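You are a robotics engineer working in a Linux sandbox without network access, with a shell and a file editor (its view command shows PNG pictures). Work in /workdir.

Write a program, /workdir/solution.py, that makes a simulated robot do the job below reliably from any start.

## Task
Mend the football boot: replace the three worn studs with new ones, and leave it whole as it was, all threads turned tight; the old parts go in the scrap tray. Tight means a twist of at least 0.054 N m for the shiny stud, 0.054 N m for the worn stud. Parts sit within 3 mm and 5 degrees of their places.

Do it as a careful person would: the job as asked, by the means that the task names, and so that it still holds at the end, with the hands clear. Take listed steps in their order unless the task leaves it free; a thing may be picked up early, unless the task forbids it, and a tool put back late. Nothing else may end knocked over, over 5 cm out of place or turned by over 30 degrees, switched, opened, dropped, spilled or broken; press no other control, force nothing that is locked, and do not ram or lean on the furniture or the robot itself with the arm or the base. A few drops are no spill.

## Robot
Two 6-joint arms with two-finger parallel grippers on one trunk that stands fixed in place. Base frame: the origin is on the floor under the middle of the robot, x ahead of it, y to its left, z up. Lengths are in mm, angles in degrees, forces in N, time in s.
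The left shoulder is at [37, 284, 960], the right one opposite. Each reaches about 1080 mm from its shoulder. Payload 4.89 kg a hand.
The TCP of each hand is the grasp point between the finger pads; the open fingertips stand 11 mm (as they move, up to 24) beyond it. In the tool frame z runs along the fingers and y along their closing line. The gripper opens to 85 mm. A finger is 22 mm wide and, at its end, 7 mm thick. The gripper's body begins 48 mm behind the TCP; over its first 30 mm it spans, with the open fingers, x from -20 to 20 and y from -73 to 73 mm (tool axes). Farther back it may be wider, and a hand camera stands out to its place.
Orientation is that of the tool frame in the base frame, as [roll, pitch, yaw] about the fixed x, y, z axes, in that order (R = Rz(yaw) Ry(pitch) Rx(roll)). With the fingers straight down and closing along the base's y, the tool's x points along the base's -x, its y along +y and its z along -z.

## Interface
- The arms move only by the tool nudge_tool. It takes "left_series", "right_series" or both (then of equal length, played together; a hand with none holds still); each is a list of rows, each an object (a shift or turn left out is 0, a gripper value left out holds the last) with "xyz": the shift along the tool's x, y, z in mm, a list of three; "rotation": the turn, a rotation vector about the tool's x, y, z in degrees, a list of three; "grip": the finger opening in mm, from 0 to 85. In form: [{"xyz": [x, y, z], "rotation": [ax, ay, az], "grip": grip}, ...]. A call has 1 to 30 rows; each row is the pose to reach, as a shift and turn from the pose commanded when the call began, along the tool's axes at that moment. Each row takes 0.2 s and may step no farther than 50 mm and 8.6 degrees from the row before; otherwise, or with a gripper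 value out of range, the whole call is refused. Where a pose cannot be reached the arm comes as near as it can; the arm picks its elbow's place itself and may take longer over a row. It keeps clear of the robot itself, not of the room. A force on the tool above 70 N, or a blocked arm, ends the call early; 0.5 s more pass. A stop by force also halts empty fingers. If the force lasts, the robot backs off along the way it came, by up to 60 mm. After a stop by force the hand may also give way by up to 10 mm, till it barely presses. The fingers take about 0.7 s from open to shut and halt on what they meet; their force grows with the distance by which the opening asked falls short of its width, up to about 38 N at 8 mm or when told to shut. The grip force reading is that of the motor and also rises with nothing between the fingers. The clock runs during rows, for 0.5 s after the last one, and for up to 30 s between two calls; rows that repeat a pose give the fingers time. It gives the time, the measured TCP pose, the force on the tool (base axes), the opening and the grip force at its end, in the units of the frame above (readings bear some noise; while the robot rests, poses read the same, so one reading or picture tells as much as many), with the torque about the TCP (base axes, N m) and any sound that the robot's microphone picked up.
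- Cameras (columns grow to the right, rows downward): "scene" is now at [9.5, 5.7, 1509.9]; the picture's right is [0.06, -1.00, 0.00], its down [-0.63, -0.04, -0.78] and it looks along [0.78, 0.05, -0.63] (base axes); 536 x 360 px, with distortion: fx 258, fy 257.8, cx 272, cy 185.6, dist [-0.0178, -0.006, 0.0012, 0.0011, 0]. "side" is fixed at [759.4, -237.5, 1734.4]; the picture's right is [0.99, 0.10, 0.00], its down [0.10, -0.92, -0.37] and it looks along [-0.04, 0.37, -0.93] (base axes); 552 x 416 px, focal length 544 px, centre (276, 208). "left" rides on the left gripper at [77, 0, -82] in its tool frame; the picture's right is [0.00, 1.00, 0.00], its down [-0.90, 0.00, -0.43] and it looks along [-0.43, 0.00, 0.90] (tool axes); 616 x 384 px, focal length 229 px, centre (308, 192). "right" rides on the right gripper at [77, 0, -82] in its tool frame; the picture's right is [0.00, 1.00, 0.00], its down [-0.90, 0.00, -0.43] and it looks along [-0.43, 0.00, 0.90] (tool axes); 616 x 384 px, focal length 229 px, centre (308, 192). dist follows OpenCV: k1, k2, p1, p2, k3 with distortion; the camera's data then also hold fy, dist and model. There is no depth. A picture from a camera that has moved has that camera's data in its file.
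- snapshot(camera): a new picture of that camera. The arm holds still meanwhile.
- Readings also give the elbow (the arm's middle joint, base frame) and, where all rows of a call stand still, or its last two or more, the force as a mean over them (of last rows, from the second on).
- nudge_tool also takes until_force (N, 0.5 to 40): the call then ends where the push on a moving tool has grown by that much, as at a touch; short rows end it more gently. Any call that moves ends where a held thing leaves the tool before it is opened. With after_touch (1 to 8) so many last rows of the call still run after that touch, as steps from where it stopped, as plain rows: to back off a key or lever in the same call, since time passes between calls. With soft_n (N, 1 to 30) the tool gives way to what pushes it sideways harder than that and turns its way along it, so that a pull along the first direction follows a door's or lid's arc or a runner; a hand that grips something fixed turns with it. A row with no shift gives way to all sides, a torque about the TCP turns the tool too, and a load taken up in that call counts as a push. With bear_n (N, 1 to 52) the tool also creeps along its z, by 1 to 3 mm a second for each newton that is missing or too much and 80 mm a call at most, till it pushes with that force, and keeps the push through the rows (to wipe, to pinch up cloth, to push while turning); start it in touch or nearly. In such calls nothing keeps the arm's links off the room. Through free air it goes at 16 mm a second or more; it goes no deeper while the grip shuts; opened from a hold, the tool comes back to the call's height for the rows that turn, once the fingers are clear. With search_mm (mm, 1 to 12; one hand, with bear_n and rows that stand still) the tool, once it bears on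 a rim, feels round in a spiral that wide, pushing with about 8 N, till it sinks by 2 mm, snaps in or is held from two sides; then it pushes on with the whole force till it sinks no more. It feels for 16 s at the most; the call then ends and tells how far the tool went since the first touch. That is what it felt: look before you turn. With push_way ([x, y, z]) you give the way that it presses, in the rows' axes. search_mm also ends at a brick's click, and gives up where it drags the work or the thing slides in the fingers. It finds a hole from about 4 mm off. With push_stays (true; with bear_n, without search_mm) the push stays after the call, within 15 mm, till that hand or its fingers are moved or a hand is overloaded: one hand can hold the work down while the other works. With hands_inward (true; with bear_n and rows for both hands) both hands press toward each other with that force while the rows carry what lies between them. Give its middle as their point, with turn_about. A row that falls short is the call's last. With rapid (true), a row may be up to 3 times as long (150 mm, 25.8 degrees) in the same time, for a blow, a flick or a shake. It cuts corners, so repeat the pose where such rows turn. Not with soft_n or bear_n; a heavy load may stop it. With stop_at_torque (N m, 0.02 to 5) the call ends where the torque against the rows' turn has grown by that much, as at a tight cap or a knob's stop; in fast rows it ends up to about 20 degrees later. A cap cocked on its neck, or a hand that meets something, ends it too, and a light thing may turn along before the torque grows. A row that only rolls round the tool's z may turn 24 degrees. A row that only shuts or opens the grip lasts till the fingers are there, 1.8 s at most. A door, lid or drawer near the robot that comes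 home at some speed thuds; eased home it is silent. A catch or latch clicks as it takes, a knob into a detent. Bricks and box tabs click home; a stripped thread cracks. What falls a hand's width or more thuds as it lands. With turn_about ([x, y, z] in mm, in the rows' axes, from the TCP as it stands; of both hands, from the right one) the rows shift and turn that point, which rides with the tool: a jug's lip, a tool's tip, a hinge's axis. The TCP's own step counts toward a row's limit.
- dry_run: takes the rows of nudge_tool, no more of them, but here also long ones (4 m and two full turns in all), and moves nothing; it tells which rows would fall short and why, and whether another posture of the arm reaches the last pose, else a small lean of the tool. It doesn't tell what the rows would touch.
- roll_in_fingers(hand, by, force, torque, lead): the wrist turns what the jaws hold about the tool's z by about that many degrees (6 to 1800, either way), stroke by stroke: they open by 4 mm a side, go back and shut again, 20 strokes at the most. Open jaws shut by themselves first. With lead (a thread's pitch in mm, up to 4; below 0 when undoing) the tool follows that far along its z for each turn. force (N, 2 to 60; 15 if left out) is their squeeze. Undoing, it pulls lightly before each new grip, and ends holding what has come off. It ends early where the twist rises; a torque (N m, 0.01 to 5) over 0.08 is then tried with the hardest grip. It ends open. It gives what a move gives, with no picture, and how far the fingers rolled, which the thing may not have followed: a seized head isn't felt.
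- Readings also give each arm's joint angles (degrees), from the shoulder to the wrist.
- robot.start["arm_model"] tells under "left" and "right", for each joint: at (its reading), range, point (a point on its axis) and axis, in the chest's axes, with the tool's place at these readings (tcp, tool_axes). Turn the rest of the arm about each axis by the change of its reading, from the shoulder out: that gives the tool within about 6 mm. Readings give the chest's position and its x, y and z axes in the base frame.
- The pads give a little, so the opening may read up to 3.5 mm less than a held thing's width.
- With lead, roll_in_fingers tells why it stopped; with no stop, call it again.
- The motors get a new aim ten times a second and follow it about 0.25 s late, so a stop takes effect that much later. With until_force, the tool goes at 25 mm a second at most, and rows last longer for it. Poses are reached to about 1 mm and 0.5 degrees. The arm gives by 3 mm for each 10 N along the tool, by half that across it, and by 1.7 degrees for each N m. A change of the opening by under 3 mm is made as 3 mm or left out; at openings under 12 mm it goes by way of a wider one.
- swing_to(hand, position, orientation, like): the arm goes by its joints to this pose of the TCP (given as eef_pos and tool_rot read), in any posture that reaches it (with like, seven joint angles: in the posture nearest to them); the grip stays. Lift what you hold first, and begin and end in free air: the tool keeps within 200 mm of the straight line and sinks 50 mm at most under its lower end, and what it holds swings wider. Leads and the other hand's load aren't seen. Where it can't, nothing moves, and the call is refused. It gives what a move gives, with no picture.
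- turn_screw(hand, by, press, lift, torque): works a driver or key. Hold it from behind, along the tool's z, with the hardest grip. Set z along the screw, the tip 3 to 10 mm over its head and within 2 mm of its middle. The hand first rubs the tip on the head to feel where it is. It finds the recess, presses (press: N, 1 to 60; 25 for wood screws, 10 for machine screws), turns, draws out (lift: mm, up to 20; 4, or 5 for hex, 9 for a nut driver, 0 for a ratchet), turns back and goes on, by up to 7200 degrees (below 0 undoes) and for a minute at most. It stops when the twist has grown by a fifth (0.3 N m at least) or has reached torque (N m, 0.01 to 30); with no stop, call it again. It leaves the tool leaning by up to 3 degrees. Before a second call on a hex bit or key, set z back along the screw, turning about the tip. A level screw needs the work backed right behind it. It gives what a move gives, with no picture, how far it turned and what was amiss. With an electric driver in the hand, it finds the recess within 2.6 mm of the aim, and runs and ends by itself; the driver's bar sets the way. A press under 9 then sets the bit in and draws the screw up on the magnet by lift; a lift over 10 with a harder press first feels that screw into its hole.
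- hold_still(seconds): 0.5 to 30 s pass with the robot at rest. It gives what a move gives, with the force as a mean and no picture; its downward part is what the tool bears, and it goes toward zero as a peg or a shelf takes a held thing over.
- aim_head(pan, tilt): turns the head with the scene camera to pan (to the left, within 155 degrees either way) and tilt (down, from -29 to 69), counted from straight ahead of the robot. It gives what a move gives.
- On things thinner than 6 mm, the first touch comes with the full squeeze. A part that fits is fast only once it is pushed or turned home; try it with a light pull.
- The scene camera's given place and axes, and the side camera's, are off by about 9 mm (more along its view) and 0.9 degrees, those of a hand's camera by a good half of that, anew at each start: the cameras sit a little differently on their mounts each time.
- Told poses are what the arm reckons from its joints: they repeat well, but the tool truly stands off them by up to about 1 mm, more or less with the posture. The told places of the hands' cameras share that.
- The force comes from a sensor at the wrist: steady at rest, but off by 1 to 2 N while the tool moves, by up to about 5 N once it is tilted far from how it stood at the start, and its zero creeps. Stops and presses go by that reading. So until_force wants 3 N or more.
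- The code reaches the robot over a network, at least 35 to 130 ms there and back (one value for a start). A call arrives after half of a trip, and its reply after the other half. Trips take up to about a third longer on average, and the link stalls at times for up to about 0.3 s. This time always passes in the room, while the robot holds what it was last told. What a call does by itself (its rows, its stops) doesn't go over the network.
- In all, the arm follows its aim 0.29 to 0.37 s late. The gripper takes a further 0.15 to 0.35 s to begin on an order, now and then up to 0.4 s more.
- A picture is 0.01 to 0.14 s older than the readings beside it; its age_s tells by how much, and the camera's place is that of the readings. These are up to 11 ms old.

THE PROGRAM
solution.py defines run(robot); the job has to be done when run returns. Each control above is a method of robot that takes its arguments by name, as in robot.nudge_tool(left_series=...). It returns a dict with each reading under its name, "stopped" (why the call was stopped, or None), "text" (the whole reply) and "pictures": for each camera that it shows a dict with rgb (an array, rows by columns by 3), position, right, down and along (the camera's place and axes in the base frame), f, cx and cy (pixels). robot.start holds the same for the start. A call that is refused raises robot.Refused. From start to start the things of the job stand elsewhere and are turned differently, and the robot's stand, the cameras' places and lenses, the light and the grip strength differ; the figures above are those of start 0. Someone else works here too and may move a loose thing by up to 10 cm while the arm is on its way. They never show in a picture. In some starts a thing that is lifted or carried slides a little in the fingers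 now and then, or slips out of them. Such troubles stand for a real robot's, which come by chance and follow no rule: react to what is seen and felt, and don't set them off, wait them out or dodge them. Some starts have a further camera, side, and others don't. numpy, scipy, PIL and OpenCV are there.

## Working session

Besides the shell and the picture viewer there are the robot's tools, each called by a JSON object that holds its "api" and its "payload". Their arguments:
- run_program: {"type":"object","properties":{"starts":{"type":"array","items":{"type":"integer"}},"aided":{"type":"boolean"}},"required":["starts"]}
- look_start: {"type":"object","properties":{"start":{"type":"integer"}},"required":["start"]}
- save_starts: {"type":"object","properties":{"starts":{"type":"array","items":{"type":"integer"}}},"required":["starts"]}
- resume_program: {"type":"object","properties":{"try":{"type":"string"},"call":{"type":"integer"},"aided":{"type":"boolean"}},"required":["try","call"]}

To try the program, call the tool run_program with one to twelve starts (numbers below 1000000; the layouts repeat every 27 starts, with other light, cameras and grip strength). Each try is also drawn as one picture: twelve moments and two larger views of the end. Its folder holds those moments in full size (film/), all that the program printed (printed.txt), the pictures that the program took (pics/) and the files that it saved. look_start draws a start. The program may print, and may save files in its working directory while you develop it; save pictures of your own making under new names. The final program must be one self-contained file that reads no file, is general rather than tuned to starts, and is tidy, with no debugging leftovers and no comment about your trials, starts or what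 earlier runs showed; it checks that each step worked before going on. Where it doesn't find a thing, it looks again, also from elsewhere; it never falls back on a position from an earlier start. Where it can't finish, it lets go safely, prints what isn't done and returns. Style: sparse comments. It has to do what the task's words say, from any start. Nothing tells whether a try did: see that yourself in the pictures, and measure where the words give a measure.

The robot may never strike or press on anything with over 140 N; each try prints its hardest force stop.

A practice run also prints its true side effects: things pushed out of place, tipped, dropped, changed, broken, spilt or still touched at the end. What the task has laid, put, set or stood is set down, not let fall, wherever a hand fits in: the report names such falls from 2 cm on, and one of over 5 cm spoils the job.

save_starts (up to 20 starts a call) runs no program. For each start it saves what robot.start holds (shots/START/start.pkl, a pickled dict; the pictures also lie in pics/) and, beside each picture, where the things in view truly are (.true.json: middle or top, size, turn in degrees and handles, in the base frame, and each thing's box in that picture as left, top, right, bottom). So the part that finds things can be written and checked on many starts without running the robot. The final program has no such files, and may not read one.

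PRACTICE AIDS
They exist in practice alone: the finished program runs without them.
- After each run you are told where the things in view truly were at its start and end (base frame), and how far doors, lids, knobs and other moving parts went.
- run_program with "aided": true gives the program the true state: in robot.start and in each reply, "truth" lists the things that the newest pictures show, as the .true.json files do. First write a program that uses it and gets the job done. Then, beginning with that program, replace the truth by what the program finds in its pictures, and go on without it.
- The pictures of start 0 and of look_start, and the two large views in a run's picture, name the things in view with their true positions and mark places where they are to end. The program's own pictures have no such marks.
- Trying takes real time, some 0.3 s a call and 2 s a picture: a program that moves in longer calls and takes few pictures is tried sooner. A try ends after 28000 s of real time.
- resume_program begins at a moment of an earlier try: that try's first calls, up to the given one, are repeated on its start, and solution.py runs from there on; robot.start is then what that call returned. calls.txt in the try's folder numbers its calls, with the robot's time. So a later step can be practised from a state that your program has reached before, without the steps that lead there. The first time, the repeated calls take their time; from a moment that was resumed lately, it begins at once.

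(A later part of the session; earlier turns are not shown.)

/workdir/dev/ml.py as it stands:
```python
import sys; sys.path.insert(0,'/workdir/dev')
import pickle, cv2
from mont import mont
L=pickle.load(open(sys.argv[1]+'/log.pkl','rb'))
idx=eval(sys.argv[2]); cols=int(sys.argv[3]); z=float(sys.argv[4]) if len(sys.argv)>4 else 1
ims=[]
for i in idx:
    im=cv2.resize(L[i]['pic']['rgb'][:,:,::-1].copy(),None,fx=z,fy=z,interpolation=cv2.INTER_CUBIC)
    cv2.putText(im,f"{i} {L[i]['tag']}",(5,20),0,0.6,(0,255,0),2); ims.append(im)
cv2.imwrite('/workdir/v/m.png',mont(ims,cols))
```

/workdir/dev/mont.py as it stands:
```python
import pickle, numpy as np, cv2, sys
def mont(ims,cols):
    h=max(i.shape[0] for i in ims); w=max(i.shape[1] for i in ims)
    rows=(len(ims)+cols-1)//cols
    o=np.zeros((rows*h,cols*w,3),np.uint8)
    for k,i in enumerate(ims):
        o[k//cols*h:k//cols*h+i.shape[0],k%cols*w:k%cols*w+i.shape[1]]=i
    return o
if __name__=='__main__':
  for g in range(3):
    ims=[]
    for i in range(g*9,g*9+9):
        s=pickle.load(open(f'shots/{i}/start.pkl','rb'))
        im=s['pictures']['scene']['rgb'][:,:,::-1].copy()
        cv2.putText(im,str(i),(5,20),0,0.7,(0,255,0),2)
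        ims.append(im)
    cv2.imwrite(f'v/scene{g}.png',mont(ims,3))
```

{"api": "run_program", "payload": {"starts": [12,13,14,15,16,17,18,19], "aided": true}}

```text
start 12: the program ran to its end; ended at 53 s after 33 calls; force stops 0; side effects: none; picture: runs/008_start12/film.png
truly, at the start (base frame, mm): shiny stud middle [834.0, -206.0, 748.0], turned -170.0 degrees; shiny stud middle [716.0, -15.0, 909.0], turned 0.0 degrees; shiny stud middle [831.0, -64.0, 909.0], turned 0.0 degrees; shiny stud middle [784.0, -177.0, 749.0], turned -162.0 degrees; shiny stud middle [869.0, -187.0, 749.0], turned 159.0 degrees; shiny stud middle [891.0, -9.0, 909.0], turned 0.0 degrees; worn stud middle [716.0, -56.0, 906.0], turned 0.0 degrees; worn stud middle [831.0, -6.0, 906.0], turned 0.0 degrees; worn stud middle [891.0, -63.0, 906.0], turned 0.0 degrees; scrap tray top [805.0, 114.0, 745.0], turned -1.0 degrees; brown cream jar middle [674.0, -286.0, 769.0], turned 0.0 degrees; shine brush middle [712.0, -363.0, 768.0], turned 0.0 degrees; black cream jar middle [752.0, -286.0, 769.0], turned 0.0 degrees; football boot middle [818.0, -35.0, 822.0], turned 0.0 degrees; dauber brush middle [818.0, -283.0, 787.0], turned -90.0 degrees
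truly, at the end (base frame, mm): shiny stud middle [834.0, -206.0, 748.0], turned -170.0 degrees; shiny stud middle [716.0, -15.0, 909.0], turned 0.0 degrees; shiny stud middle [831.0, -64.0, 909.0], turned 0.0 degrees; shiny stud middle [784.0, -177.0, 749.0], turned -162.0 degrees; shiny stud middle [869.0, -187.0, 749.0], turned 159.0 degrees; shiny stud middle [891.0, -9.0, 909.0], turned 0.0 degrees; worn stud middle [716.0, -56.0, 906.0], turned 0.0 degrees; worn stud middle [831.0, -6.0, 906.0], turned 0.0 degrees; worn stud middle [891.0, -63.0, 906.0], turned 0.0 degrees; scrap tray top [805.0, 114.0, 745.0], turned -1.0 degrees; football boot middle [818.0, -35.0, 822.0], turned 0.0 degrees; brown cream jar middle [674.0, -286.0, 769.0], turned 0.0 degrees; black cream jar middle [752.0, -286.0, 769.0], turned 0.0 degrees; dauber brush middle [818.0, -283.0, 787.0], turned -90.0 degrees; stud rack middle [846.0, -148.0, 751.0], turned -8.0 degrees; shine brush middle [712.0, -363.0, 768.0], turned 0.0 degrees
truly, parts that move: brown carton back bottom flap turns from 90 (shut) to 0 (open) degrees: 0 at the start, 0 to 0 on the way, 0 at the end
15494.524415564407 [823.60140058 -23.39694534 898.        ] 1.877018499454091
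wall 53.492618560791016 52.9

start 13: the program ran to its end; ended at 56 s after 33 calls; force stops 0; side effects: none; picture: runs/008_start13/film.png
truly, at the start (base frame, mm): shiny stud middle [837.0, -15.0, 749.0], turned 79.0 degrees; shiny stud middle [716.0, 85.0, 909.0], turned 0.0 degrees; shiny stud middle [831.0, 36.0, 909.0], turned 0.0 degrees; shiny stud middle [739.0, -73.0, 751.0], turned 111.0 degrees; shiny stud middle [748.0, -18.0, 752.0], turned 102.0 degrees; shiny stud middle [891.0, 91.0, 909.0], turned 0.0 degrees; worn stud middle [716.0, 44.0, 906.0], turned 0.0 degrees; worn stud middle [831.0, 94.0, 906.0], turned 0.0 degrees; worn stud middle [891.0, 37.0, 906.0], turned 0.0 degrees; scrap tray top [818.0, 205.0, 745.0], turned 0.0 degrees; navy cream jar middle [673.0, 313.0, 761.0], turned -90.0 degrees; brown carton right bottom flap middle [683.0, 455.0, 745.0], turned to -0.0 degrees (shut 90.0, open 0.0); brown carton back bottom flap middle [679.0, 490.0, 752.0], turned to 0.0 degrees (shut 90.0, open 0.0); suede brush middle [783.0, 313.0, 760.0], turned -2.0 degrees; brown cream jar middle [674.0, -186.0, 769.0], turned 0.0 degrees; brown carton right wall middle [773.0, 454.0, 745.0], turned to 2.0 degrees (shut 90.0, open 0.0)
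truly, at the end (base frame, mm): shiny stud middle [837.0, -15.0, 749.0], turned 79.0 degrees; shiny stud middle [716.0, 85.0, 909.0], turned 0.0 degrees; shiny stud middle [831.0, 36.0, 909.0], turned 0.0 degrees; shiny stud middle [739.0, -73.0, 751.0], turned 111.0 degrees; shiny stud middle [748.0, -18.0, 752.0], turned 102.0 degrees; shiny stud middle [891.0, 91.0, 909.0], turned 0.0 degrees; worn stud middle [716.0, 44.0, 906.0], turned 0.0 degrees; worn stud middle [831.0, 94.0, 906.0], turned 0.0 degrees; worn stud middle [891.0, 37.0, 906.0], turned 0.0 degrees; scrap tray top [818.0, 205.0, 745.0], turned 0.0 degrees; football boot middle [818.0, 65.0, 822.0], turned 0.0 degrees; brown cream jar middle [674.0, -186.0, 769.0], turned 0.0 degrees; black cream jar middle [752.0, -186.0, 769.0], turned 0.0 degrees; stud rack middle [818.0, -55.0, 751.0], turned 0.0 degrees; dauber brush middle [818.0, -183.0, 787.0], turned -90.0 degrees; shine brush middle [712.0, -263.0, 768.0], turned 0.0 degrees
truly, parts that move: brown carton right bottom flap turns from 90 (shut) to 0 (open) degrees: -0 at the start, -0 to -0 on the way, -0 at the end; brown carton back bottom flap turns from 90 (shut) to 0 (open) degrees: 0 at the start, 0 to 0 on the way, 0 at the end; brown carton right wall turns from 90 (shut) to 0 (open) degrees: 2 at the start, 2 to 2 on the way, 2 at the end
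14200.769757840899 [805.97421793  69.74567531 898.        ] 3.5305154616773886
wall 57.41070055961609 55.6

start 14: the program ran to its end; ended at 54 s after 33 calls; force stops 0; side effects: none; picture: runs/008_start14/film.png
truly, at the start (base frame, mm): shiny stud middle [761.0, -89.0, 749.0], turned 115.0 degrees; shiny stud middle [716.0, 85.0, 909.0], turned 0.0 degrees; shiny stud middle [831.0, 36.0, 909.0], turned 0.0 degrees; shiny stud middle [789.0, -18.0, 749.0], turned 176.0 degrees; shiny stud middle [839.0, -21.0, 751.0], turned 5.0 degrees; shiny stud middle [891.0, 91.0, 909.0], turned 0.0 degrees; worn stud middle [716.0, 44.0, 906.0], turned 0.0 degrees; worn stud middle [831.0, 94.0, 906.0], turned 0.0 degrees; worn stud middle [891.0, 37.0, 906.0], turned 0.0 degrees; scrap tray top [838.0, 213.0, 745.0], turned 1.0 degrees; brown cream jar middle [674.0, -186.0, 769.0], turned 0.0 degrees; navy cream jar middle [673.0, 313.0, 761.0], turned -90.0 degrees; shine brush middle [712.0, -263.0, 768.0], turned 0.0 degrees; football boot middle [818.0, 65.0, 822.0], turned 0.0 degrees; black cream jar middle [752.0, -186.0, 769.0], turned 0.0 degrees; suede brush middle [783.0, 313.0, 760.0], turned -2.0 degrees
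truly, at the end (base frame, mm): shiny stud middle [761.0, -89.0, 749.0], turned 115.0 degrees; shiny stud middle [716.0, 85.0, 909.0], turned 0.0 degrees; shiny stud middle [831.0, 36.0, 909.0], turned 0.0 degrees; shiny stud middle [789.0, -18.0, 749.0], turned 176.0 degrees; shiny stud middle [839.0, -21.0, 751.0], turned 5.0 degrees; shiny stud middle [891.0, 91.0, 909.0], turned 0.0 degrees; worn stud middle [716.0, 44.0, 906.0], turned 0.0 degrees; worn stud middle [831.0, 94.0, 906.0], turned 0.0 degrees; worn stud middle [891.0, 37.0, 906.0], turned 0.0 degrees; scrap tray top [838.0, 213.0, 745.0], turned 1.0 degrees; football boot middle [818.0, 65.0, 822.0], turned 0.0 degrees; brown cream jar middle [674.0, -186.0, 769.0], turned 0.0 degrees; black cream jar middle [752.0, -186.0, 769.0], turned 0.0 degrees; shine brush middle [712.0, -263.0, 768.0], turned 0.0 degrees; dauber brush middle [818.0, -183.0, 787.0], turned -90.0 degrees; stud rack middle [835.0, -55.0, 751.0], turned 0.0 degrees
17059.908961417095 [790.63800462  72.17487713 898.        ] 1.7297248042881193
wall 58.915178537368774 53.7

start 15: the program ran to its end; ended at 55 s after 33 calls; force stops 0; side effects: none; picture: runs/008_start15/film.png
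truly, at the start (base frame, mm): shiny stud middle [820.0, -145.0, 749.0], turned -4.0 degrees; shiny stud middle [716.0, 35.0, 909.0], turned 0.0 degrees; shiny stud middle [831.0, -14.0, 909.0], turned 0.0 degrees; shiny stud middle [781.0, -134.0, 749.0], turned 3.0 degrees; shiny stud middle [895.0, -143.0, 749.0], turned 69.0 degrees; shiny stud middle [891.0, 41.0, 909.0], turned 0.0 degrees; worn stud middle [716.0, -6.0, 906.0], turned 0.0 degrees; worn stud middle [831.0, 44.0, 906.0], turned 0.0 degrees; worn stud middle [891.0, -13.0, 906.0], turned 0.0 degrees; scrap tray top [818.0, 155.0, 745.0], turned 0.0 degrees; brown cream jar middle [674.0, -236.0, 769.0], turned 0.0 degrees; navy cream jar middle [673.0, 263.0, 761.0], turned -90.0 degrees; shine brush middle [712.0, -313.0, 768.0], turned 0.0 degrees; black cream jar middle [752.0, -236.0, 769.0], turned 0.0 degrees; football boot middle [818.0, 15.0, 822.0], turned 0.0 degrees; dauber brush middle [818.0, -233.0, 787.0], turned -90.0 degrees
truly, at the end (base frame, mm): shiny stud middle [820.0, -145.0, 749.0], turned -4.0 degrees; shiny stud middle [716.0, 35.0, 909.0], turned 0.0 degrees; shiny stud middle [831.0, -14.0, 909.0], turned 0.0 degrees; shiny stud middle [781.0, -134.0, 749.0], turned 3.0 degrees; shiny stud middle [895.0, -143.0, 749.0], turned 69.0 degrees; shiny stud middle [891.0, 41.0, 909.0], turned 0.0 degrees; worn stud middle [716.0, -6.0, 906.0], turned 0.0 degrees; worn stud middle [831.0, 44.0, 906.0], turned 0.0 degrees; worn stud middle [891.0, -13.0, 906.0], turned 0.0 degrees; scrap tray top [818.0, 155.0, 745.0], turned 0.0 degrees; football boot middle [818.0, 15.0, 822.0], turned 0.0 degrees; brown cream jar middle [674.0, -236.0, 769.0], turned 0.0 degrees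; black cream jar middle [752.0, -236.0, 769.0], turned 0.0 degrees; stud rack middle [817.0, -99.0, 751.0], turned -5.0 degrees; dauber brush middle [818.0, -233.0, 787.0], turned -90.0 degrees; shine brush middle [712.0, -313.0, 768.0], turned 0.0 degrees
13985.895439021668 [803.6952781   21.43233569 898.        ] 1.067476717525715
wall 57.07529878616333 55.0

start 16: the program ran to its end; ended at 56 s after 33 calls; force stops 0; side effects: none; picture: runs/008_start16/film.png
truly, at the start (base frame, mm): shiny stud middle [767.0, -424.0, 749.0], turned 22.0 degrees; shiny stud middle [744.0, -269.0, 909.0], turned -45.0 degrees; shiny stud middle [790.0, -385.0, 909.0], turned -45.0 degrees; shiny stud middle [743.0, -520.0, 749.0], turned 160.0 degrees; shiny stud middle [785.0, -481.0, 750.0], turned -69.0 degrees; shiny stud middle [871.0, -389.0, 909.0], turned -45.0 degrees; worn stud middle [715.0, -298.0, 906.0], turned -45.0 degrees; worn stud middle [831.0, -344.0, 906.0], turned -45.0 degrees; worn stud middle [833.0, -427.0, 906.0], turned -45.0 degrees; scrap tray top [951.0, -294.0, 745.0], turned -45.0 degrees; shine brush middle [494.0, -513.0, 768.0], turned -45.0 degrees; brown cream jar middle [522.0, -431.0, 769.0], turned -45.0 degrees; thumb nut middle [386.0, -544.0, 747.0], turned -135.0 degrees; spacer middle [346.0, -584.0, 757.0], turned -135.0 degrees; thumb nut middle [430.0, -588.0, 747.0], turned -135.0 degrees; black cream jar middle [577.0, -486.0, 769.0], turned -45.0 degrees
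truly, at the end (base frame, mm): shiny stud middle [767.0, -424.0, 749.0], turned 22.0 degrees; shiny stud middle [744.0, -269.0, 909.0], turned -45.0 degrees; shiny stud middle [790.0, -385.0, 909.0], turned -45.0 degrees; shiny stud middle [743.0, -520.0, 749.0], turned 160.0 degrees; shiny stud middle [785.0, -481.0, 750.0], turned -69.0 degrees; shiny stud middle [871.0, -389.0, 909.0], turned -45.0 degrees; worn stud middle [715.0, -298.0, 906.0], turned -45.0 degrees; worn stud middle [831.0, -344.0, 906.0], turned -45.0 degrees; worn stud middle [833.0, -427.0, 906.0], turned -45.0 degrees; scrap tray top [951.0, -294.0, 745.0], turned -45.0 degrees; brown cream jar middle [522.0, -431.0, 769.0], turned -45.0 degrees; black cream jar middle [577.0, -486.0, 769.0], turned -45.0 degrees; dauber brush middle [626.0, -531.0, 787.0], turned -135.0 degrees; shine brush middle [494.0, -513.0, 768.0], turned -45.0 degrees; football boot middle [801.0, -356.0, 822.0], turned -45.0 degrees; stud rack middle [711.0, -433.0, 751.0], turned -46.0 degrees
19593.75629223697 [ 812.92941461 -369.43517901  898.        ] -42.59008516937609
wall 57.498924016952515 56.2

start 17: the program ran to its end; ended at 56 s after 33 calls; force stops 0; side effects: none; picture: runs/008_start17/film.png
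truly, at the start (base frame, mm): shiny stud middle [799.0, -195.0, 749.0], turned 126.0 degrees; shiny stud middle [716.0, -15.0, 909.0], turned 0.0 degrees; shiny stud middle [831.0, -64.0, 909.0], turned 0.0 degrees; shiny stud middle [731.0, -127.0, 749.0], turned 30.0 degrees; shiny stud middle [862.0, -120.0, 753.0], turned 92.0 degrees; shiny stud middle [891.0, -9.0, 909.0], turned 0.0 degrees; worn stud middle [716.0, -56.0, 906.0], turned 0.0 degrees; worn stud middle [831.0, -6.0, 906.0], turned 0.0 degrees; worn stud middle [891.0, -63.0, 906.0], turned 0.0 degrees; scrap tray top [836.0, 113.0, 745.0], turned 2.0 degrees; brown cream jar middle [674.0, -286.0, 769.0], turned 0.0 degrees; shine brush middle [712.0, -363.0, 768.0], turned 0.0 degrees
truly, at the end (base frame, mm): shiny stud middle [799.0, -195.0, 749.0], turned 126.0 degrees; shiny stud middle [716.0, -15.0, 909.0], turned 0.0 degrees; shiny stud middle [831.0, -64.0, 909.0], turned 0.0 degrees; shiny stud middle [731.0, -127.0, 749.0], turned 30.0 degrees; shiny stud middle [862.0, -120.0, 753.0], turned 92.0 degrees; shiny stud middle [891.0, -9.0, 909.0], turned 0.0 degrees; worn stud middle [716.0, -56.0, 906.0], turned 0.0 degrees; worn stud middle [831.0, -6.0, 906.0], turned 0.0 degrees; worn stud middle [891.0, -63.0, 906.0], turned 0.0 degrees; scrap tray top [836.0, 113.0, 745.0], turned 2.0 degrees; football boot middle [818.0, -35.0, 822.0], turned 0.0 degrees; brown cream jar middle [674.0, -286.0, 769.0], turned 0.0 degrees; black cream jar middle [752.0, -286.0, 769.0], turned 0.0 degrees; stud rack middle [818.0, -155.0, 751.0], turned 0.0 degrees; dauber brush middle [818.0, -283.0, 787.0], turned -90.0 degrees; shine brush middle [712.0, -363.0, 768.0], turned 0.0 degrees
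truly, parts that move: brown carton back bottom flap turns from 90 (shut) to 0 (open) degrees: 0 at the start, 0 to 0 on the way, 0 at the end
14676.495750779859 [803.91275813 -28.8466896  898.        ] 2.1316398359472117
wall 59.13737511634827 55.5

start 18: the program ran to its end; ended at 56 s after 33 calls; force stops 0; side effects: none; picture: runs/008_start18/film.png
truly, at the start (base frame, mm): shiny stud middle [785.0, -43.0, 749.0], turned 7.0 degrees; shiny stud middle [716.0, 135.0, 909.0], turned 0.0 degrees; shiny stud middle [831.0, 86.0, 909.0], turned 0.0 degrees; shiny stud middle [903.0, -2.0, 749.0], turned 6.0 degrees; shiny stud middle [751.0, 33.0, 749.0], turned 87.0 degrees; shiny stud middle [891.0, 141.0, 909.0], turned 0.0 degrees; worn stud middle [716.0, 94.0, 906.0], turned 0.0 degrees; worn stud middle [831.0, 144.0, 906.0], turned 0.0 degrees; worn stud middle [891.0, 87.0, 906.0], turned 0.0 degrees; scrap tray top [818.0, 255.0, 745.0], turned 0.0 degrees; navy cream jar middle [673.0, 363.0, 761.0], turned -90.0 degrees; suede brush middle [783.0, 363.0, 760.0], turned -2.0 degrees; football boot middle [818.0, 115.0, 822.0], turned 0.0 degrees; brown carton right bottom flap middle [683.0, 505.0, 745.0], turned to -0.0 degrees (shut 90.0, open 0.0); brown carton back bottom flap middle [679.0, 540.0, 752.0], turned to 0.0 degrees (shut 90.0, open 0.0)
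truly, at the end (base frame, mm): shiny stud middle [785.0, -43.0, 749.0], turned 7.0 degrees; shiny stud middle [716.0, 135.0, 909.0], turned 0.0 degrees; shiny stud middle [831.0, 86.0, 909.0], turned 0.0 degrees; shiny stud middle [903.0, -2.0, 749.0], turned 6.0 degrees; shiny stud middle [751.0, 33.0, 749.0], turned 87.0 degrees; shiny stud middle [891.0, 141.0, 909.0], turned 0.0 degrees; worn stud middle [716.0, 94.0, 906.0], turned 0.0 degrees; worn stud middle [831.0, 144.0, 906.0], turned 0.0 degrees; worn stud middle [891.0, 87.0, 906.0], turned 0.0 degrees; scrap tray top [818.0, 255.0, 745.0], turned 0.0 degrees; football boot middle [818.0, 115.0, 822.0], turned 0.0 degrees; brown cream jar middle [674.0, -136.0, 769.0], turned 0.0 degrees; black cream jar middle [752.0, -136.0, 769.0], turned 0.0 degrees; stud rack middle [818.0, -5.0, 751.0], turned 0.0 degrees; dauber brush middle [818.0, -133.0, 787.0], turned -90.0 degrees; shine brush middle [712.0, -213.0, 768.0], turned 0.0 degrees
truly, parts that move: brown carton right bottom flap turns from 90 (shut) to 0 (open) degrees: -0 at the start, -0 to -0 on the way, -0 at the end; brown carton back bottom flap turns from 90 (shut) to 0 (open) degrees: 0 at the start, 0 to 0 on the way, 0 at the end
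17438.44651168678 [822.80454474 111.64457371 898.        ] 1.6679776675809275
wall 60.35587167739868 56.0

start 19: the program ran to its end; ended at 57 s after 33 calls; force stops 0; side effects: none; picture: runs/008_start19/film.png
truly, at the start (base frame, mm): shiny stud middle [748.0, 31.0, 749.0], turned 127.0 degrees; shiny stud middle [716.0, 135.0, 909.0], turned 0.0 degrees; shiny stud middle [831.0, 86.0, 909.0], turned 0.0 degrees; shiny stud middle [806.0, 31.0, 749.0], turned -171.0 degrees; shiny stud middle [852.0, 34.0, 749.0], turned -131.0 degrees; shiny stud middle [891.0, 141.0, 909.0], turned 0.0 degrees; worn stud middle [716.0, 94.0, 906.0], turned 0.0 degrees; worn stud middle [831.0, 144.0, 906.0], turned 0.0 degrees; worn stud middle [891.0, 87.0, 906.0], turned 0.0 degrees; scrap tray top [839.0, 255.0, 745.0], turned 0.0 degrees; navy cream jar middle [673.0, 363.0, 761.0], turned -90.0 degrees; brown cream jar middle [674.0, -136.0, 769.0], turned 0.0 degrees; brown carton right bottom flap middle [683.0, 505.0, 745.0], turned to -0.0 degrees (shut 90.0, open 0.0); brown carton back bottom flap middle [679.0, 540.0, 752.0], turned to 0.0 degrees (shut 90.0, open 0.0); suede brush middle [783.0, 363.0, 760.0], turned -2.0 degrees; shine brush middle [712.0, -213.0, 768.0], turned 0.0 degrees
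truly, at the end (base frame, mm): shiny stud middle [748.0, 31.0, 749.0], turned 127.0 degrees; shiny stud middle [716.0, 135.0, 909.0], turned 0.0 degrees; shiny stud middle [831.0, 86.0, 909.0], turned 0.0 degrees; shiny stud middle [806.0, 31.0, 749.0], turned -171.0 degrees; shiny stud middle [852.0, 34.0, 749.0], turned -131.0 degrees; shiny stud middle [891.0, 141.0, 909.0], turned 0.0 degrees; worn stud middle [716.0, 94.0, 906.0], turned 0.0 degrees; worn stud middle [831.0, 144.0, 906.0], turned 0.0 degrees; worn stud middle [891.0, 87.0, 906.0], turned 0.0 degrees; scrap tray top [839.0, 255.0, 745.0], turned 0.0 degrees; football boot middle [819.0, 115.0, 822.0], turned 0.0 degrees; brown cream jar middle [674.0, -136.0, 769.0], turned 0.0 degrees; black cream jar middle [752.0, -136.0, 769.0], turned 0.0 degrees; stud rack middle [818.0, -5.0, 751.0], turned 0.0 degrees; shine brush middle [712.0, -213.0, 768.0], turned 0.0 degrees; dauber brush middle [818.0, -133.0, 787.0], turned -90.0 degrees
truly, parts that move: brown carton right bottom flap turns from 90 (shut) to 0 (open) degrees: -0 at the start, -0 to -0 on the way, -0 at the end; brown carton back bottom flap turns from 90 (shut) to 0 (open) degrees: 0 at the start, 0 to 0 on the way, 0 at the end
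16408.605455053737 [790.92179381 123.81143513 898.        ] 2.5220414012912795
wall 55.8354594707489 57.0
```

{"api": "run_program", "payload": {"starts": [20,21,22,23,24,25,26], "aided": true}}

```text
start 20: the program ran to its end; ended at 55 s after 33 calls; force stops 0; side effects: none; picture: runs/009_start20/film.png
truly, at the start (base frame, mm): shiny stud middle [808.0, -158.0, 748.0], turned -83.0 degrees; shiny stud middle [716.0, 35.0, 909.0], turned 0.0 degrees; shiny stud middle [831.0, -14.0, 909.0], turned 0.0 degrees; shiny stud middle [762.0, -55.0, 754.0], turned 102.0 degrees; shiny stud middle [852.0, -145.0, 749.0], turned -147.0 degrees; shiny stud middle [891.0, 41.0, 909.0], turned 0.0 degrees; worn stud middle [716.0, -6.0, 906.0], turned 0.0 degrees; worn stud middle [831.0, 44.0, 906.0], turned 0.0 degrees; worn stud middle [891.0, -13.0, 906.0], turned 0.0 degrees; scrap tray top [846.0, 166.0, 745.0], turned 0.0 degrees; shine brush middle [712.0, -313.0, 768.0], turned 0.0 degrees; brown cream jar middle [674.0, -236.0, 769.0], turned 0.0 degrees; thumb nut middle [658.0, -412.0, 747.0], turned -90.0 degrees; black cream jar middle [752.0, -236.0, 769.0], turned 0.0 degrees; spacer middle [658.0, -468.0, 757.0], turned -90.0 degrees; thumb nut middle [720.0, -412.0, 747.0], turned -90.0 degrees
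truly, at the end (base frame, mm): shiny stud middle [808.0, -158.0, 748.0], turned -83.0 degrees; shiny stud middle [716.0, 35.0, 909.0], turned 0.0 degrees; shiny stud middle [831.0, -14.0, 909.0], turned 0.0 degrees; shiny stud middle [762.0, -55.0, 754.0], turned 102.0 degrees; shiny stud middle [852.0, -145.0, 749.0], turned -147.0 degrees; shiny stud middle [891.0, 41.0, 909.0], turned 0.0 degrees; worn stud middle [716.0, -6.0, 906.0], turned 0.0 degrees; worn stud middle [831.0, 44.0, 906.0], turned 0.0 degrees; worn stud middle [891.0, -13.0, 906.0], turned 0.0 degrees; scrap tray top [846.0, 166.0, 745.0], turned 0.0 degrees; football boot middle [818.0, 15.0, 822.0], turned 0.0 degrees; brown cream jar middle [674.0, -236.0, 769.0], turned 0.0 degrees; black cream jar middle [752.0, -236.0, 769.0], turned 0.0 degrees; stud rack middle [818.0, -105.0, 751.0], turned 0.0 degrees; dauber brush middle [818.0, -233.0, 787.0], turned -90.0 degrees; shine brush middle [712.0, -313.0, 768.0], turned 0.0 degrees
17675.091769232808 [821.19489831  12.95724366 898.        ] 1.4433572687403515
wall 48.500388860702515 55.0

start 21: the program ran to its end; ended at 53 s after 33 calls; force stops 0; side effects: none; picture: runs/009_start21/film.png
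truly, at the start (base frame, mm): shiny stud middle [806.0, -43.0, 749.0], turned 57.0 degrees; shiny stud middle [716.0, 135.0, 909.0], turned 0.0 degrees; shiny stud middle [831.0, 86.0, 909.0], turned 0.0 degrees; shiny stud middle [902.0, -28.0, 749.0], turned -149.0 degrees; shiny stud middle [769.0, 31.0, 751.0], turned 80.0 degrees; shiny stud middle [891.0, 141.0, 909.0], turned 0.0 degrees; worn stud middle [716.0, 94.0, 906.0], turned 0.0 degrees; worn stud middle [831.0, 144.0, 906.0], turned 0.0 degrees; worn stud middle [891.0, 87.0, 906.0], turned 0.0 degrees; scrap tray top [858.0, 258.0, 745.0], turned -1.0 degrees; brown cream jar middle [674.0, -136.0, 769.0], turned 0.0 degrees; navy cream jar middle [673.0, 363.0, 761.0], turned -90.0 degrees; shine brush middle [712.0, -213.0, 768.0], turned 0.0 degrees; black cream jar middle [752.0, -136.0, 769.0], turned 0.0 degrees; suede brush middle [783.0, 363.0, 760.0], turned -2.0 degrees; football boot middle [819.0, 115.0, 822.0], turned 0.0 degrees
truly, at the end (base frame, mm): shiny stud middle [806.0, -43.0, 749.0], turned 57.0 degrees; shiny stud middle [716.0, 135.0, 909.0], turned 0.0 degrees; shiny stud middle [831.0, 86.0, 909.0], turned 0.0 degrees; shiny stud middle [902.0, -28.0, 749.0], turned -149.0 degrees; shiny stud middle [769.0, 31.0, 751.0], turned 80.0 degrees; shiny stud middle [891.0, 141.0, 909.0], turned 0.0 degrees; worn stud middle [716.0, 94.0, 906.0], turned 0.0 degrees; worn stud middle [831.0, 144.0, 906.0], turned 0.0 degrees; worn stud middle [891.0, 87.0, 906.0], turned 0.0 degrees; scrap tray top [858.0, 258.0, 745.0], turned -1.0 degrees; brown cream jar middle [674.0, -136.0, 769.0], turned 0.0 degrees; football boot middle [819.0, 115.0, 822.0], turned 0.0 degrees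; black cream jar middle [752.0, -136.0, 769.0], turned 0.0 degrees; stud rack middle [818.0, -5.0, 751.0], turned 0.0 degrees; shine brush middle [712.0, -213.0, 768.0], turned 0.0 degrees; dauber brush middle [818.0, -133.0, 787.0], turned -90.0 degrees
16283.038740365766 [806.33237812 105.21163077 898.        ] 1.3789839738261522
wall 52.19010853767395 52.9

start 22: the program ran to its end; ended at 54 s after 33 calls; force stops 0; side effects: none; picture: runs/009_start22/film.png
truly, at the start (base frame, mm): shiny stud middle [780.0, -168.0, 748.0], turned 26.0 degrees; shiny stud middle [716.0, 35.0, 909.0], turned 0.0 degrees; shiny stud middle [831.0, -14.0, 909.0], turned 0.0 degrees; shiny stud middle [909.0, -82.0, 750.0], turned 9.0 degrees; shiny stud middle [732.0, -89.0, 749.0], turned -78.0 degrees; shiny stud middle [891.0, 41.0, 909.0], turned 0.0 degrees; worn stud middle [716.0, -6.0, 906.0], turned 0.0 degrees; worn stud middle [831.0, 44.0, 906.0], turned 0.0 degrees; worn stud middle [891.0, -13.0, 906.0], turned 0.0 degrees; scrap tray top [879.0, 158.0, 745.0], turned 1.0 degrees; navy cream jar middle [673.0, 263.0, 761.0], turned -90.0 degrees; brown cream jar middle [674.0, -236.0, 769.0], turned 0.0 degrees; shine brush middle [712.0, -313.0, 768.0], turned 0.0 degrees; black cream jar middle [752.0, -236.0, 769.0], turned 0.0 degrees; suede brush middle [783.0, 263.0, 760.0], turned -2.0 degrees; football boot middle [818.0, 15.0, 822.0], turned 0.0 degrees
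truly, at the end (base frame, mm): shiny stud middle [780.0, -168.0, 748.0], turned 26.0 degrees; shiny stud middle [716.0, 35.0, 909.0], turned 0.0 degrees; shiny stud middle [831.0, -14.0, 909.0], turned 0.0 degrees; shiny stud middle [909.0, -82.0, 750.0], turned 9.0 degrees; shiny stud middle [732.0, -89.0, 749.0], turned -78.0 degrees; shiny stud middle [891.0, 41.0, 909.0], turned 0.0 degrees; worn stud middle [716.0, -6.0, 906.0], turned 0.0 degrees; worn stud middle [831.0, 44.0, 906.0], turned 0.0 degrees; worn stud middle [891.0, -13.0, 906.0], turned 0.0 degrees; scrap tray top [879.0, 158.0, 745.0], turned 1.0 degrees; football boot middle [818.0, 15.0, 822.0], turned 0.0 degrees; brown cream jar middle [674.0, -236.0, 769.0], turned 0.0 degrees; black cream jar middle [752.0, -236.0, 769.0], turned 0.0 degrees; stud rack middle [822.0, -104.0, 751.0], turned 4.0 degrees; dauber brush middle [818.0, -233.0, 787.0], turned -90.0 degrees; shine brush middle [712.0, -313.0, 768.0], turned 0.0 degrees
15480.547998899196 [817.7622208   32.92911714 898.        ] 2.0705815315225866
wall 55.29882860183716 54.4

start 23: the program ran to its end; ended at 54 s after 33 calls; force stops 0; side effects: none; picture: runs/009_start23/film.png
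truly, at the start (base frame, mm): shiny stud middle [715.0, -129.0, 749.0], turned -120.0 degrees; shiny stud middle [716.0, 35.0, 909.0], turned 0.0 degrees; shiny stud middle [831.0, -14.0, 909.0], turned 0.0 degrees; shiny stud middle [818.0, -105.0, 768.0], turned -90.0 degrees; shiny stud middle [903.0, -119.0, 749.0], turned -154.0 degrees; shiny stud middle [891.0, 41.0, 909.0], turned 0.0 degrees; worn stud middle [716.0, -6.0, 906.0], turned 0.0 degrees; worn stud middle [831.0, 44.0, 906.0], turned 0.0 degrees; worn stud middle [891.0, -13.0, 906.0], turned 0.0 degrees; scrap tray top [818.0, 155.0, 745.0], turned 0.0 degrees; navy cream jar middle [673.0, 263.0, 761.0], turned -90.0 degrees; brown cream jar middle [674.0, -236.0, 769.0], turned 0.0 degrees
truly, at the end (base frame, mm): shiny stud middle [715.0, -129.0, 749.0], turned -120.0 degrees; shiny stud middle [716.0, 35.0, 909.0], turned 0.0 degrees; shiny stud middle [831.0, -14.0, 909.0], turned 0.0 degrees; shiny stud middle [818.0, -105.0, 768.0], turned -90.0 degrees; shiny stud middle [903.0, -119.0, 749.0], turned -154.0 degrees; shiny stud middle [891.0, 41.0, 909.0], turned 0.0 degrees; worn stud middle [716.0, -6.0, 906.0], turned 0.0 degrees; worn stud middle [831.0, 44.0, 906.0], turned 0.0 degrees; worn stud middle [891.0, -13.0, 906.0], turned 0.0 degrees; scrap tray top [818.0, 155.0, 745.0], turned 0.0 degrees; football boot middle [818.0, 15.0, 822.0], turned 0.0 degrees; brown cream jar middle [674.0, -236.0, 769.0], turned 0.0 degrees; black cream jar middle [752.0, -236.0, 769.0], turned 0.0 degrees; stud rack middle [818.0, -105.0, 751.0], turned 0.0 degrees; dauber brush middle [818.0, -233.0, 787.0], turned -90.0 degrees; shine brush middle [712.0, -313.0, 768.0], turned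 0.0 degrees
14629.760803739724 [823.93802281  21.8975544  898.        ] 1.7078800901925915
wall 52.74474883079529 53.8

start 24: the program ran to its end; ended at 56 s after 33 calls; force stops 0; side effects: none; picture: runs/009_start24/film.png
truly, at the start (base frame, mm): shiny stud middle [755.0, -104.0, 768.0], turned -92.0 degrees; shiny stud middle [716.0, 35.0, 909.0], turned 0.0 degrees; shiny stud middle [831.0, -14.0, 909.0], turned 0.0 degrees; shiny stud middle [881.0, -136.0, 749.0], turned 179.0 degrees; shiny stud middle [828.0, -146.0, 749.0], turned 94.0 degrees; shiny stud middle [891.0, 41.0, 909.0], turned 0.0 degrees; worn stud middle [716.0, -6.0, 906.0], turned 0.0 degrees; worn stud middle [831.0, 44.0, 906.0], turned 0.0 degrees; worn stud middle [891.0, -13.0, 906.0], turned 0.0 degrees; scrap tray top [829.0, 159.0, 745.0], turned -4.0 degrees; navy cream jar middle [673.0, 263.0, 761.0], turned -90.0 degrees
truly, at the end (base frame, mm): shiny stud middle [755.0, -104.0, 768.0], turned -92.0 degrees; shiny stud middle [716.0, 35.0, 909.0], turned 0.0 degrees; shiny stud middle [831.0, -14.0, 909.0], turned 0.0 degrees; shiny stud middle [881.0, -136.0, 749.0], turned 179.0 degrees; shiny stud middle [828.0, -146.0, 749.0], turned 94.0 degrees; shiny stud middle [891.0, 41.0, 909.0], turned 0.0 degrees; worn stud middle [716.0, -6.0, 906.0], turned 0.0 degrees; worn stud middle [831.0, 44.0, 906.0], turned 0.0 degrees; worn stud middle [891.0, -13.0, 906.0], turned 0.0 degrees; scrap tray top [829.0, 159.0, 745.0], turned -4.0 degrees; football boot middle [818.0, 15.0, 822.0], turned 0.0 degrees; brown cream jar middle [674.0, -236.0, 769.0], turned 0.0 degrees; black cream jar middle [752.0, -236.0, 769.0], turned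 0.0 degrees; stud rack middle [800.0, -105.0, 751.0], turned -2.0 degrees; dauber brush middle [818.0, -233.0, 787.0], turned -90.0 degrees; shine brush middle [712.0, -313.0, 768.0], turned 0.0 degrees
14303.240325635787 [818.56271285  10.48690279 898.        ] 1.9548063387793824
wall 55.78054904937744 56.1

start 25: the program ran to its end; ended at 53 s after 33 calls; force stops 0; side effects: none; picture: runs/009_start25/film.png
truly, at the start (base frame, mm): shiny stud middle [741.0, 29.0, 749.0], turned 29.0 degrees; shiny stud middle [716.0, 135.0, 909.0], turned 0.0 degrees; shiny stud middle [831.0, 86.0, 909.0], turned 0.0 degrees; shiny stud middle [851.0, -64.0, 748.0], turned -23.0 degrees; shiny stud middle [819.0, -48.0, 749.0], turned -67.0 degrees; shiny stud middle [891.0, 141.0, 909.0], turned 0.0 degrees; worn stud middle [716.0, 94.0, 906.0], turned 0.0 degrees; worn stud middle [831.0, 144.0, 906.0], turned 0.0 degrees; worn stud middle [891.0, 87.0, 906.0], turned 0.0 degrees; scrap tray top [818.0, 255.0, 745.0], turned 0.0 degrees; brown cream jar middle [674.0, -136.0, 769.0], turned 0.0 degrees; shine brush middle [712.0, -213.0, 768.0], turned 0.0 degrees; black cream jar middle [752.0, -136.0, 769.0], turned 0.0 degrees; thumb nut middle [658.0, -312.0, 747.0], turned -90.0 degrees
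truly, at the end (base frame, mm): shiny stud middle [741.0, 29.0, 749.0], turned 29.0 degrees; shiny stud middle [716.0, 135.0, 909.0], turned 0.0 degrees; shiny stud middle [831.0, 86.0, 909.0], turned 0.0 degrees; shiny stud middle [851.0, -64.0, 748.0], turned -23.0 degrees; shiny stud middle [819.0, -48.0, 749.0], turned -67.0 degrees; shiny stud middle [891.0, 141.0, 909.0], turned 0.0 degrees; worn stud middle [716.0, 94.0, 906.0], turned 0.0 degrees; worn stud middle [831.0, 144.0, 906.0], turned 0.0 degrees; worn stud middle [891.0, 87.0, 906.0], turned 0.0 degrees; scrap tray top [818.0, 255.0, 745.0], turned 0.0 degrees; football boot middle [818.0, 115.0, 822.0], turned 0.0 degrees; brown cream jar middle [674.0, -136.0, 769.0], turned 0.0 degrees; black cream jar middle [752.0, -136.0, 769.0], turned 0.0 degrees; stud rack middle [818.0, -5.0, 751.0], turned 0.0 degrees; dauber brush middle [818.0, -133.0, 787.0], turned -90.0 degrees; shine brush middle [712.0, -213.0, 768.0], turned 0.0 degrees
16624.550724517787 [808.54147755 119.46649071 898.        ] 3.5960876514175126
wall 47.92830443382263 53.2

start 26: the program ran to its end; ended at 56 s after 33 calls; force stops 0; side effects: none; picture: runs/009_start26/film.png
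truly, at the start (base frame, mm): shiny stud middle [760.0, -41.0, 768.0], turned -91.0 degrees; shiny stud middle [716.0, 85.0, 909.0], turned 0.0 degrees; shiny stud middle [831.0, 36.0, 909.0], turned 0.0 degrees; shiny stud middle [731.0, -76.0, 749.0], turned 107.0 degrees; shiny stud middle [886.0, -31.0, 751.0], turned -14.0 degrees; shiny stud middle [891.0, 91.0, 909.0], turned 0.0 degrees; worn stud middle [716.0, 44.0, 906.0], turned 0.0 degrees; worn stud middle [831.0, 94.0, 906.0], turned 0.0 degrees; worn stud middle [891.0, 37.0, 906.0], turned 0.0 degrees; scrap tray top [822.0, 207.0, 745.0], turned 2.0 degrees; navy cream jar middle [673.0, 313.0, 761.0], turned -90.0 degrees; brown cream jar middle [674.0, -186.0, 769.0], turned 0.0 degrees; brown carton right bottom flap middle [683.0, 455.0, 745.0], turned to -0.0 degrees (shut 90.0, open 0.0); brown carton back bottom flap middle [679.0, 490.0, 752.0], turned to 0.0 degrees (shut 90.0, open 0.0); shine brush middle [712.0, -263.0, 768.0], turned 0.0 degrees; suede brush middle [783.0, 313.0, 760.0], turned -2.0 degrees
truly, at the end (base frame, mm): shiny stud middle [760.0, -41.0, 768.0], turned -91.0 degrees; shiny stud middle [716.0, 85.0, 909.0], turned 0.0 degrees; shiny stud middle [831.0, 36.0, 909.0], turned 0.0 degrees; shiny stud middle [731.0, -76.0, 749.0], turned 107.0 degrees; shiny stud middle [886.0, -31.0, 751.0], turned -14.0 degrees; shiny stud middle [891.0, 91.0, 909.0], turned 0.0 degrees; worn stud middle [716.0, 44.0, 906.0], turned 0.0 degrees; worn stud middle [831.0, 94.0, 906.0], turned 0.0 degrees; worn stud middle [891.0, 37.0, 906.0], turned 0.0 degrees; scrap tray top [822.0, 207.0, 745.0], turned 2.0 degrees; football boot middle [818.0, 65.0, 822.0], turned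 0.0 degrees; brown cream jar middle [674.0, -186.0, 769.0], turned 0.0 degrees; black cream jar middle [752.0, -186.0, 769.0], turned 0.0 degrees; stud rack middle [805.0, -42.0, 751.0], turned -1.0 degrees; shine brush middle [712.0, -263.0, 768.0], turned 0.0 degrees; dauber brush middle [818.0, -183.0, 787.0], turned -90.0 degrees
truly, parts that move: brown carton right bottom flap turns from 90 (shut) to 0 (open) degrees: -0 at the start, -0 to -0 on the way, -0 at the end; brown carton back bottom flap turns from 90 (shut) to 0 (open) degrees: 0 at the start, 0 to 0 on the way, 0 at the end
16588.526078856667 [790.75091404  63.27957912 898.        ] 1.483487775913009
wall 57.18006467819214 56.1
```

```bash
cd /workdir && df -h . | tail -1; python3 dev/ml.py runs/007_start0 "[15,16,17,18]" 2 1.5
```

```text
/dev/vda        252G  2.2G   79G   3% /
```

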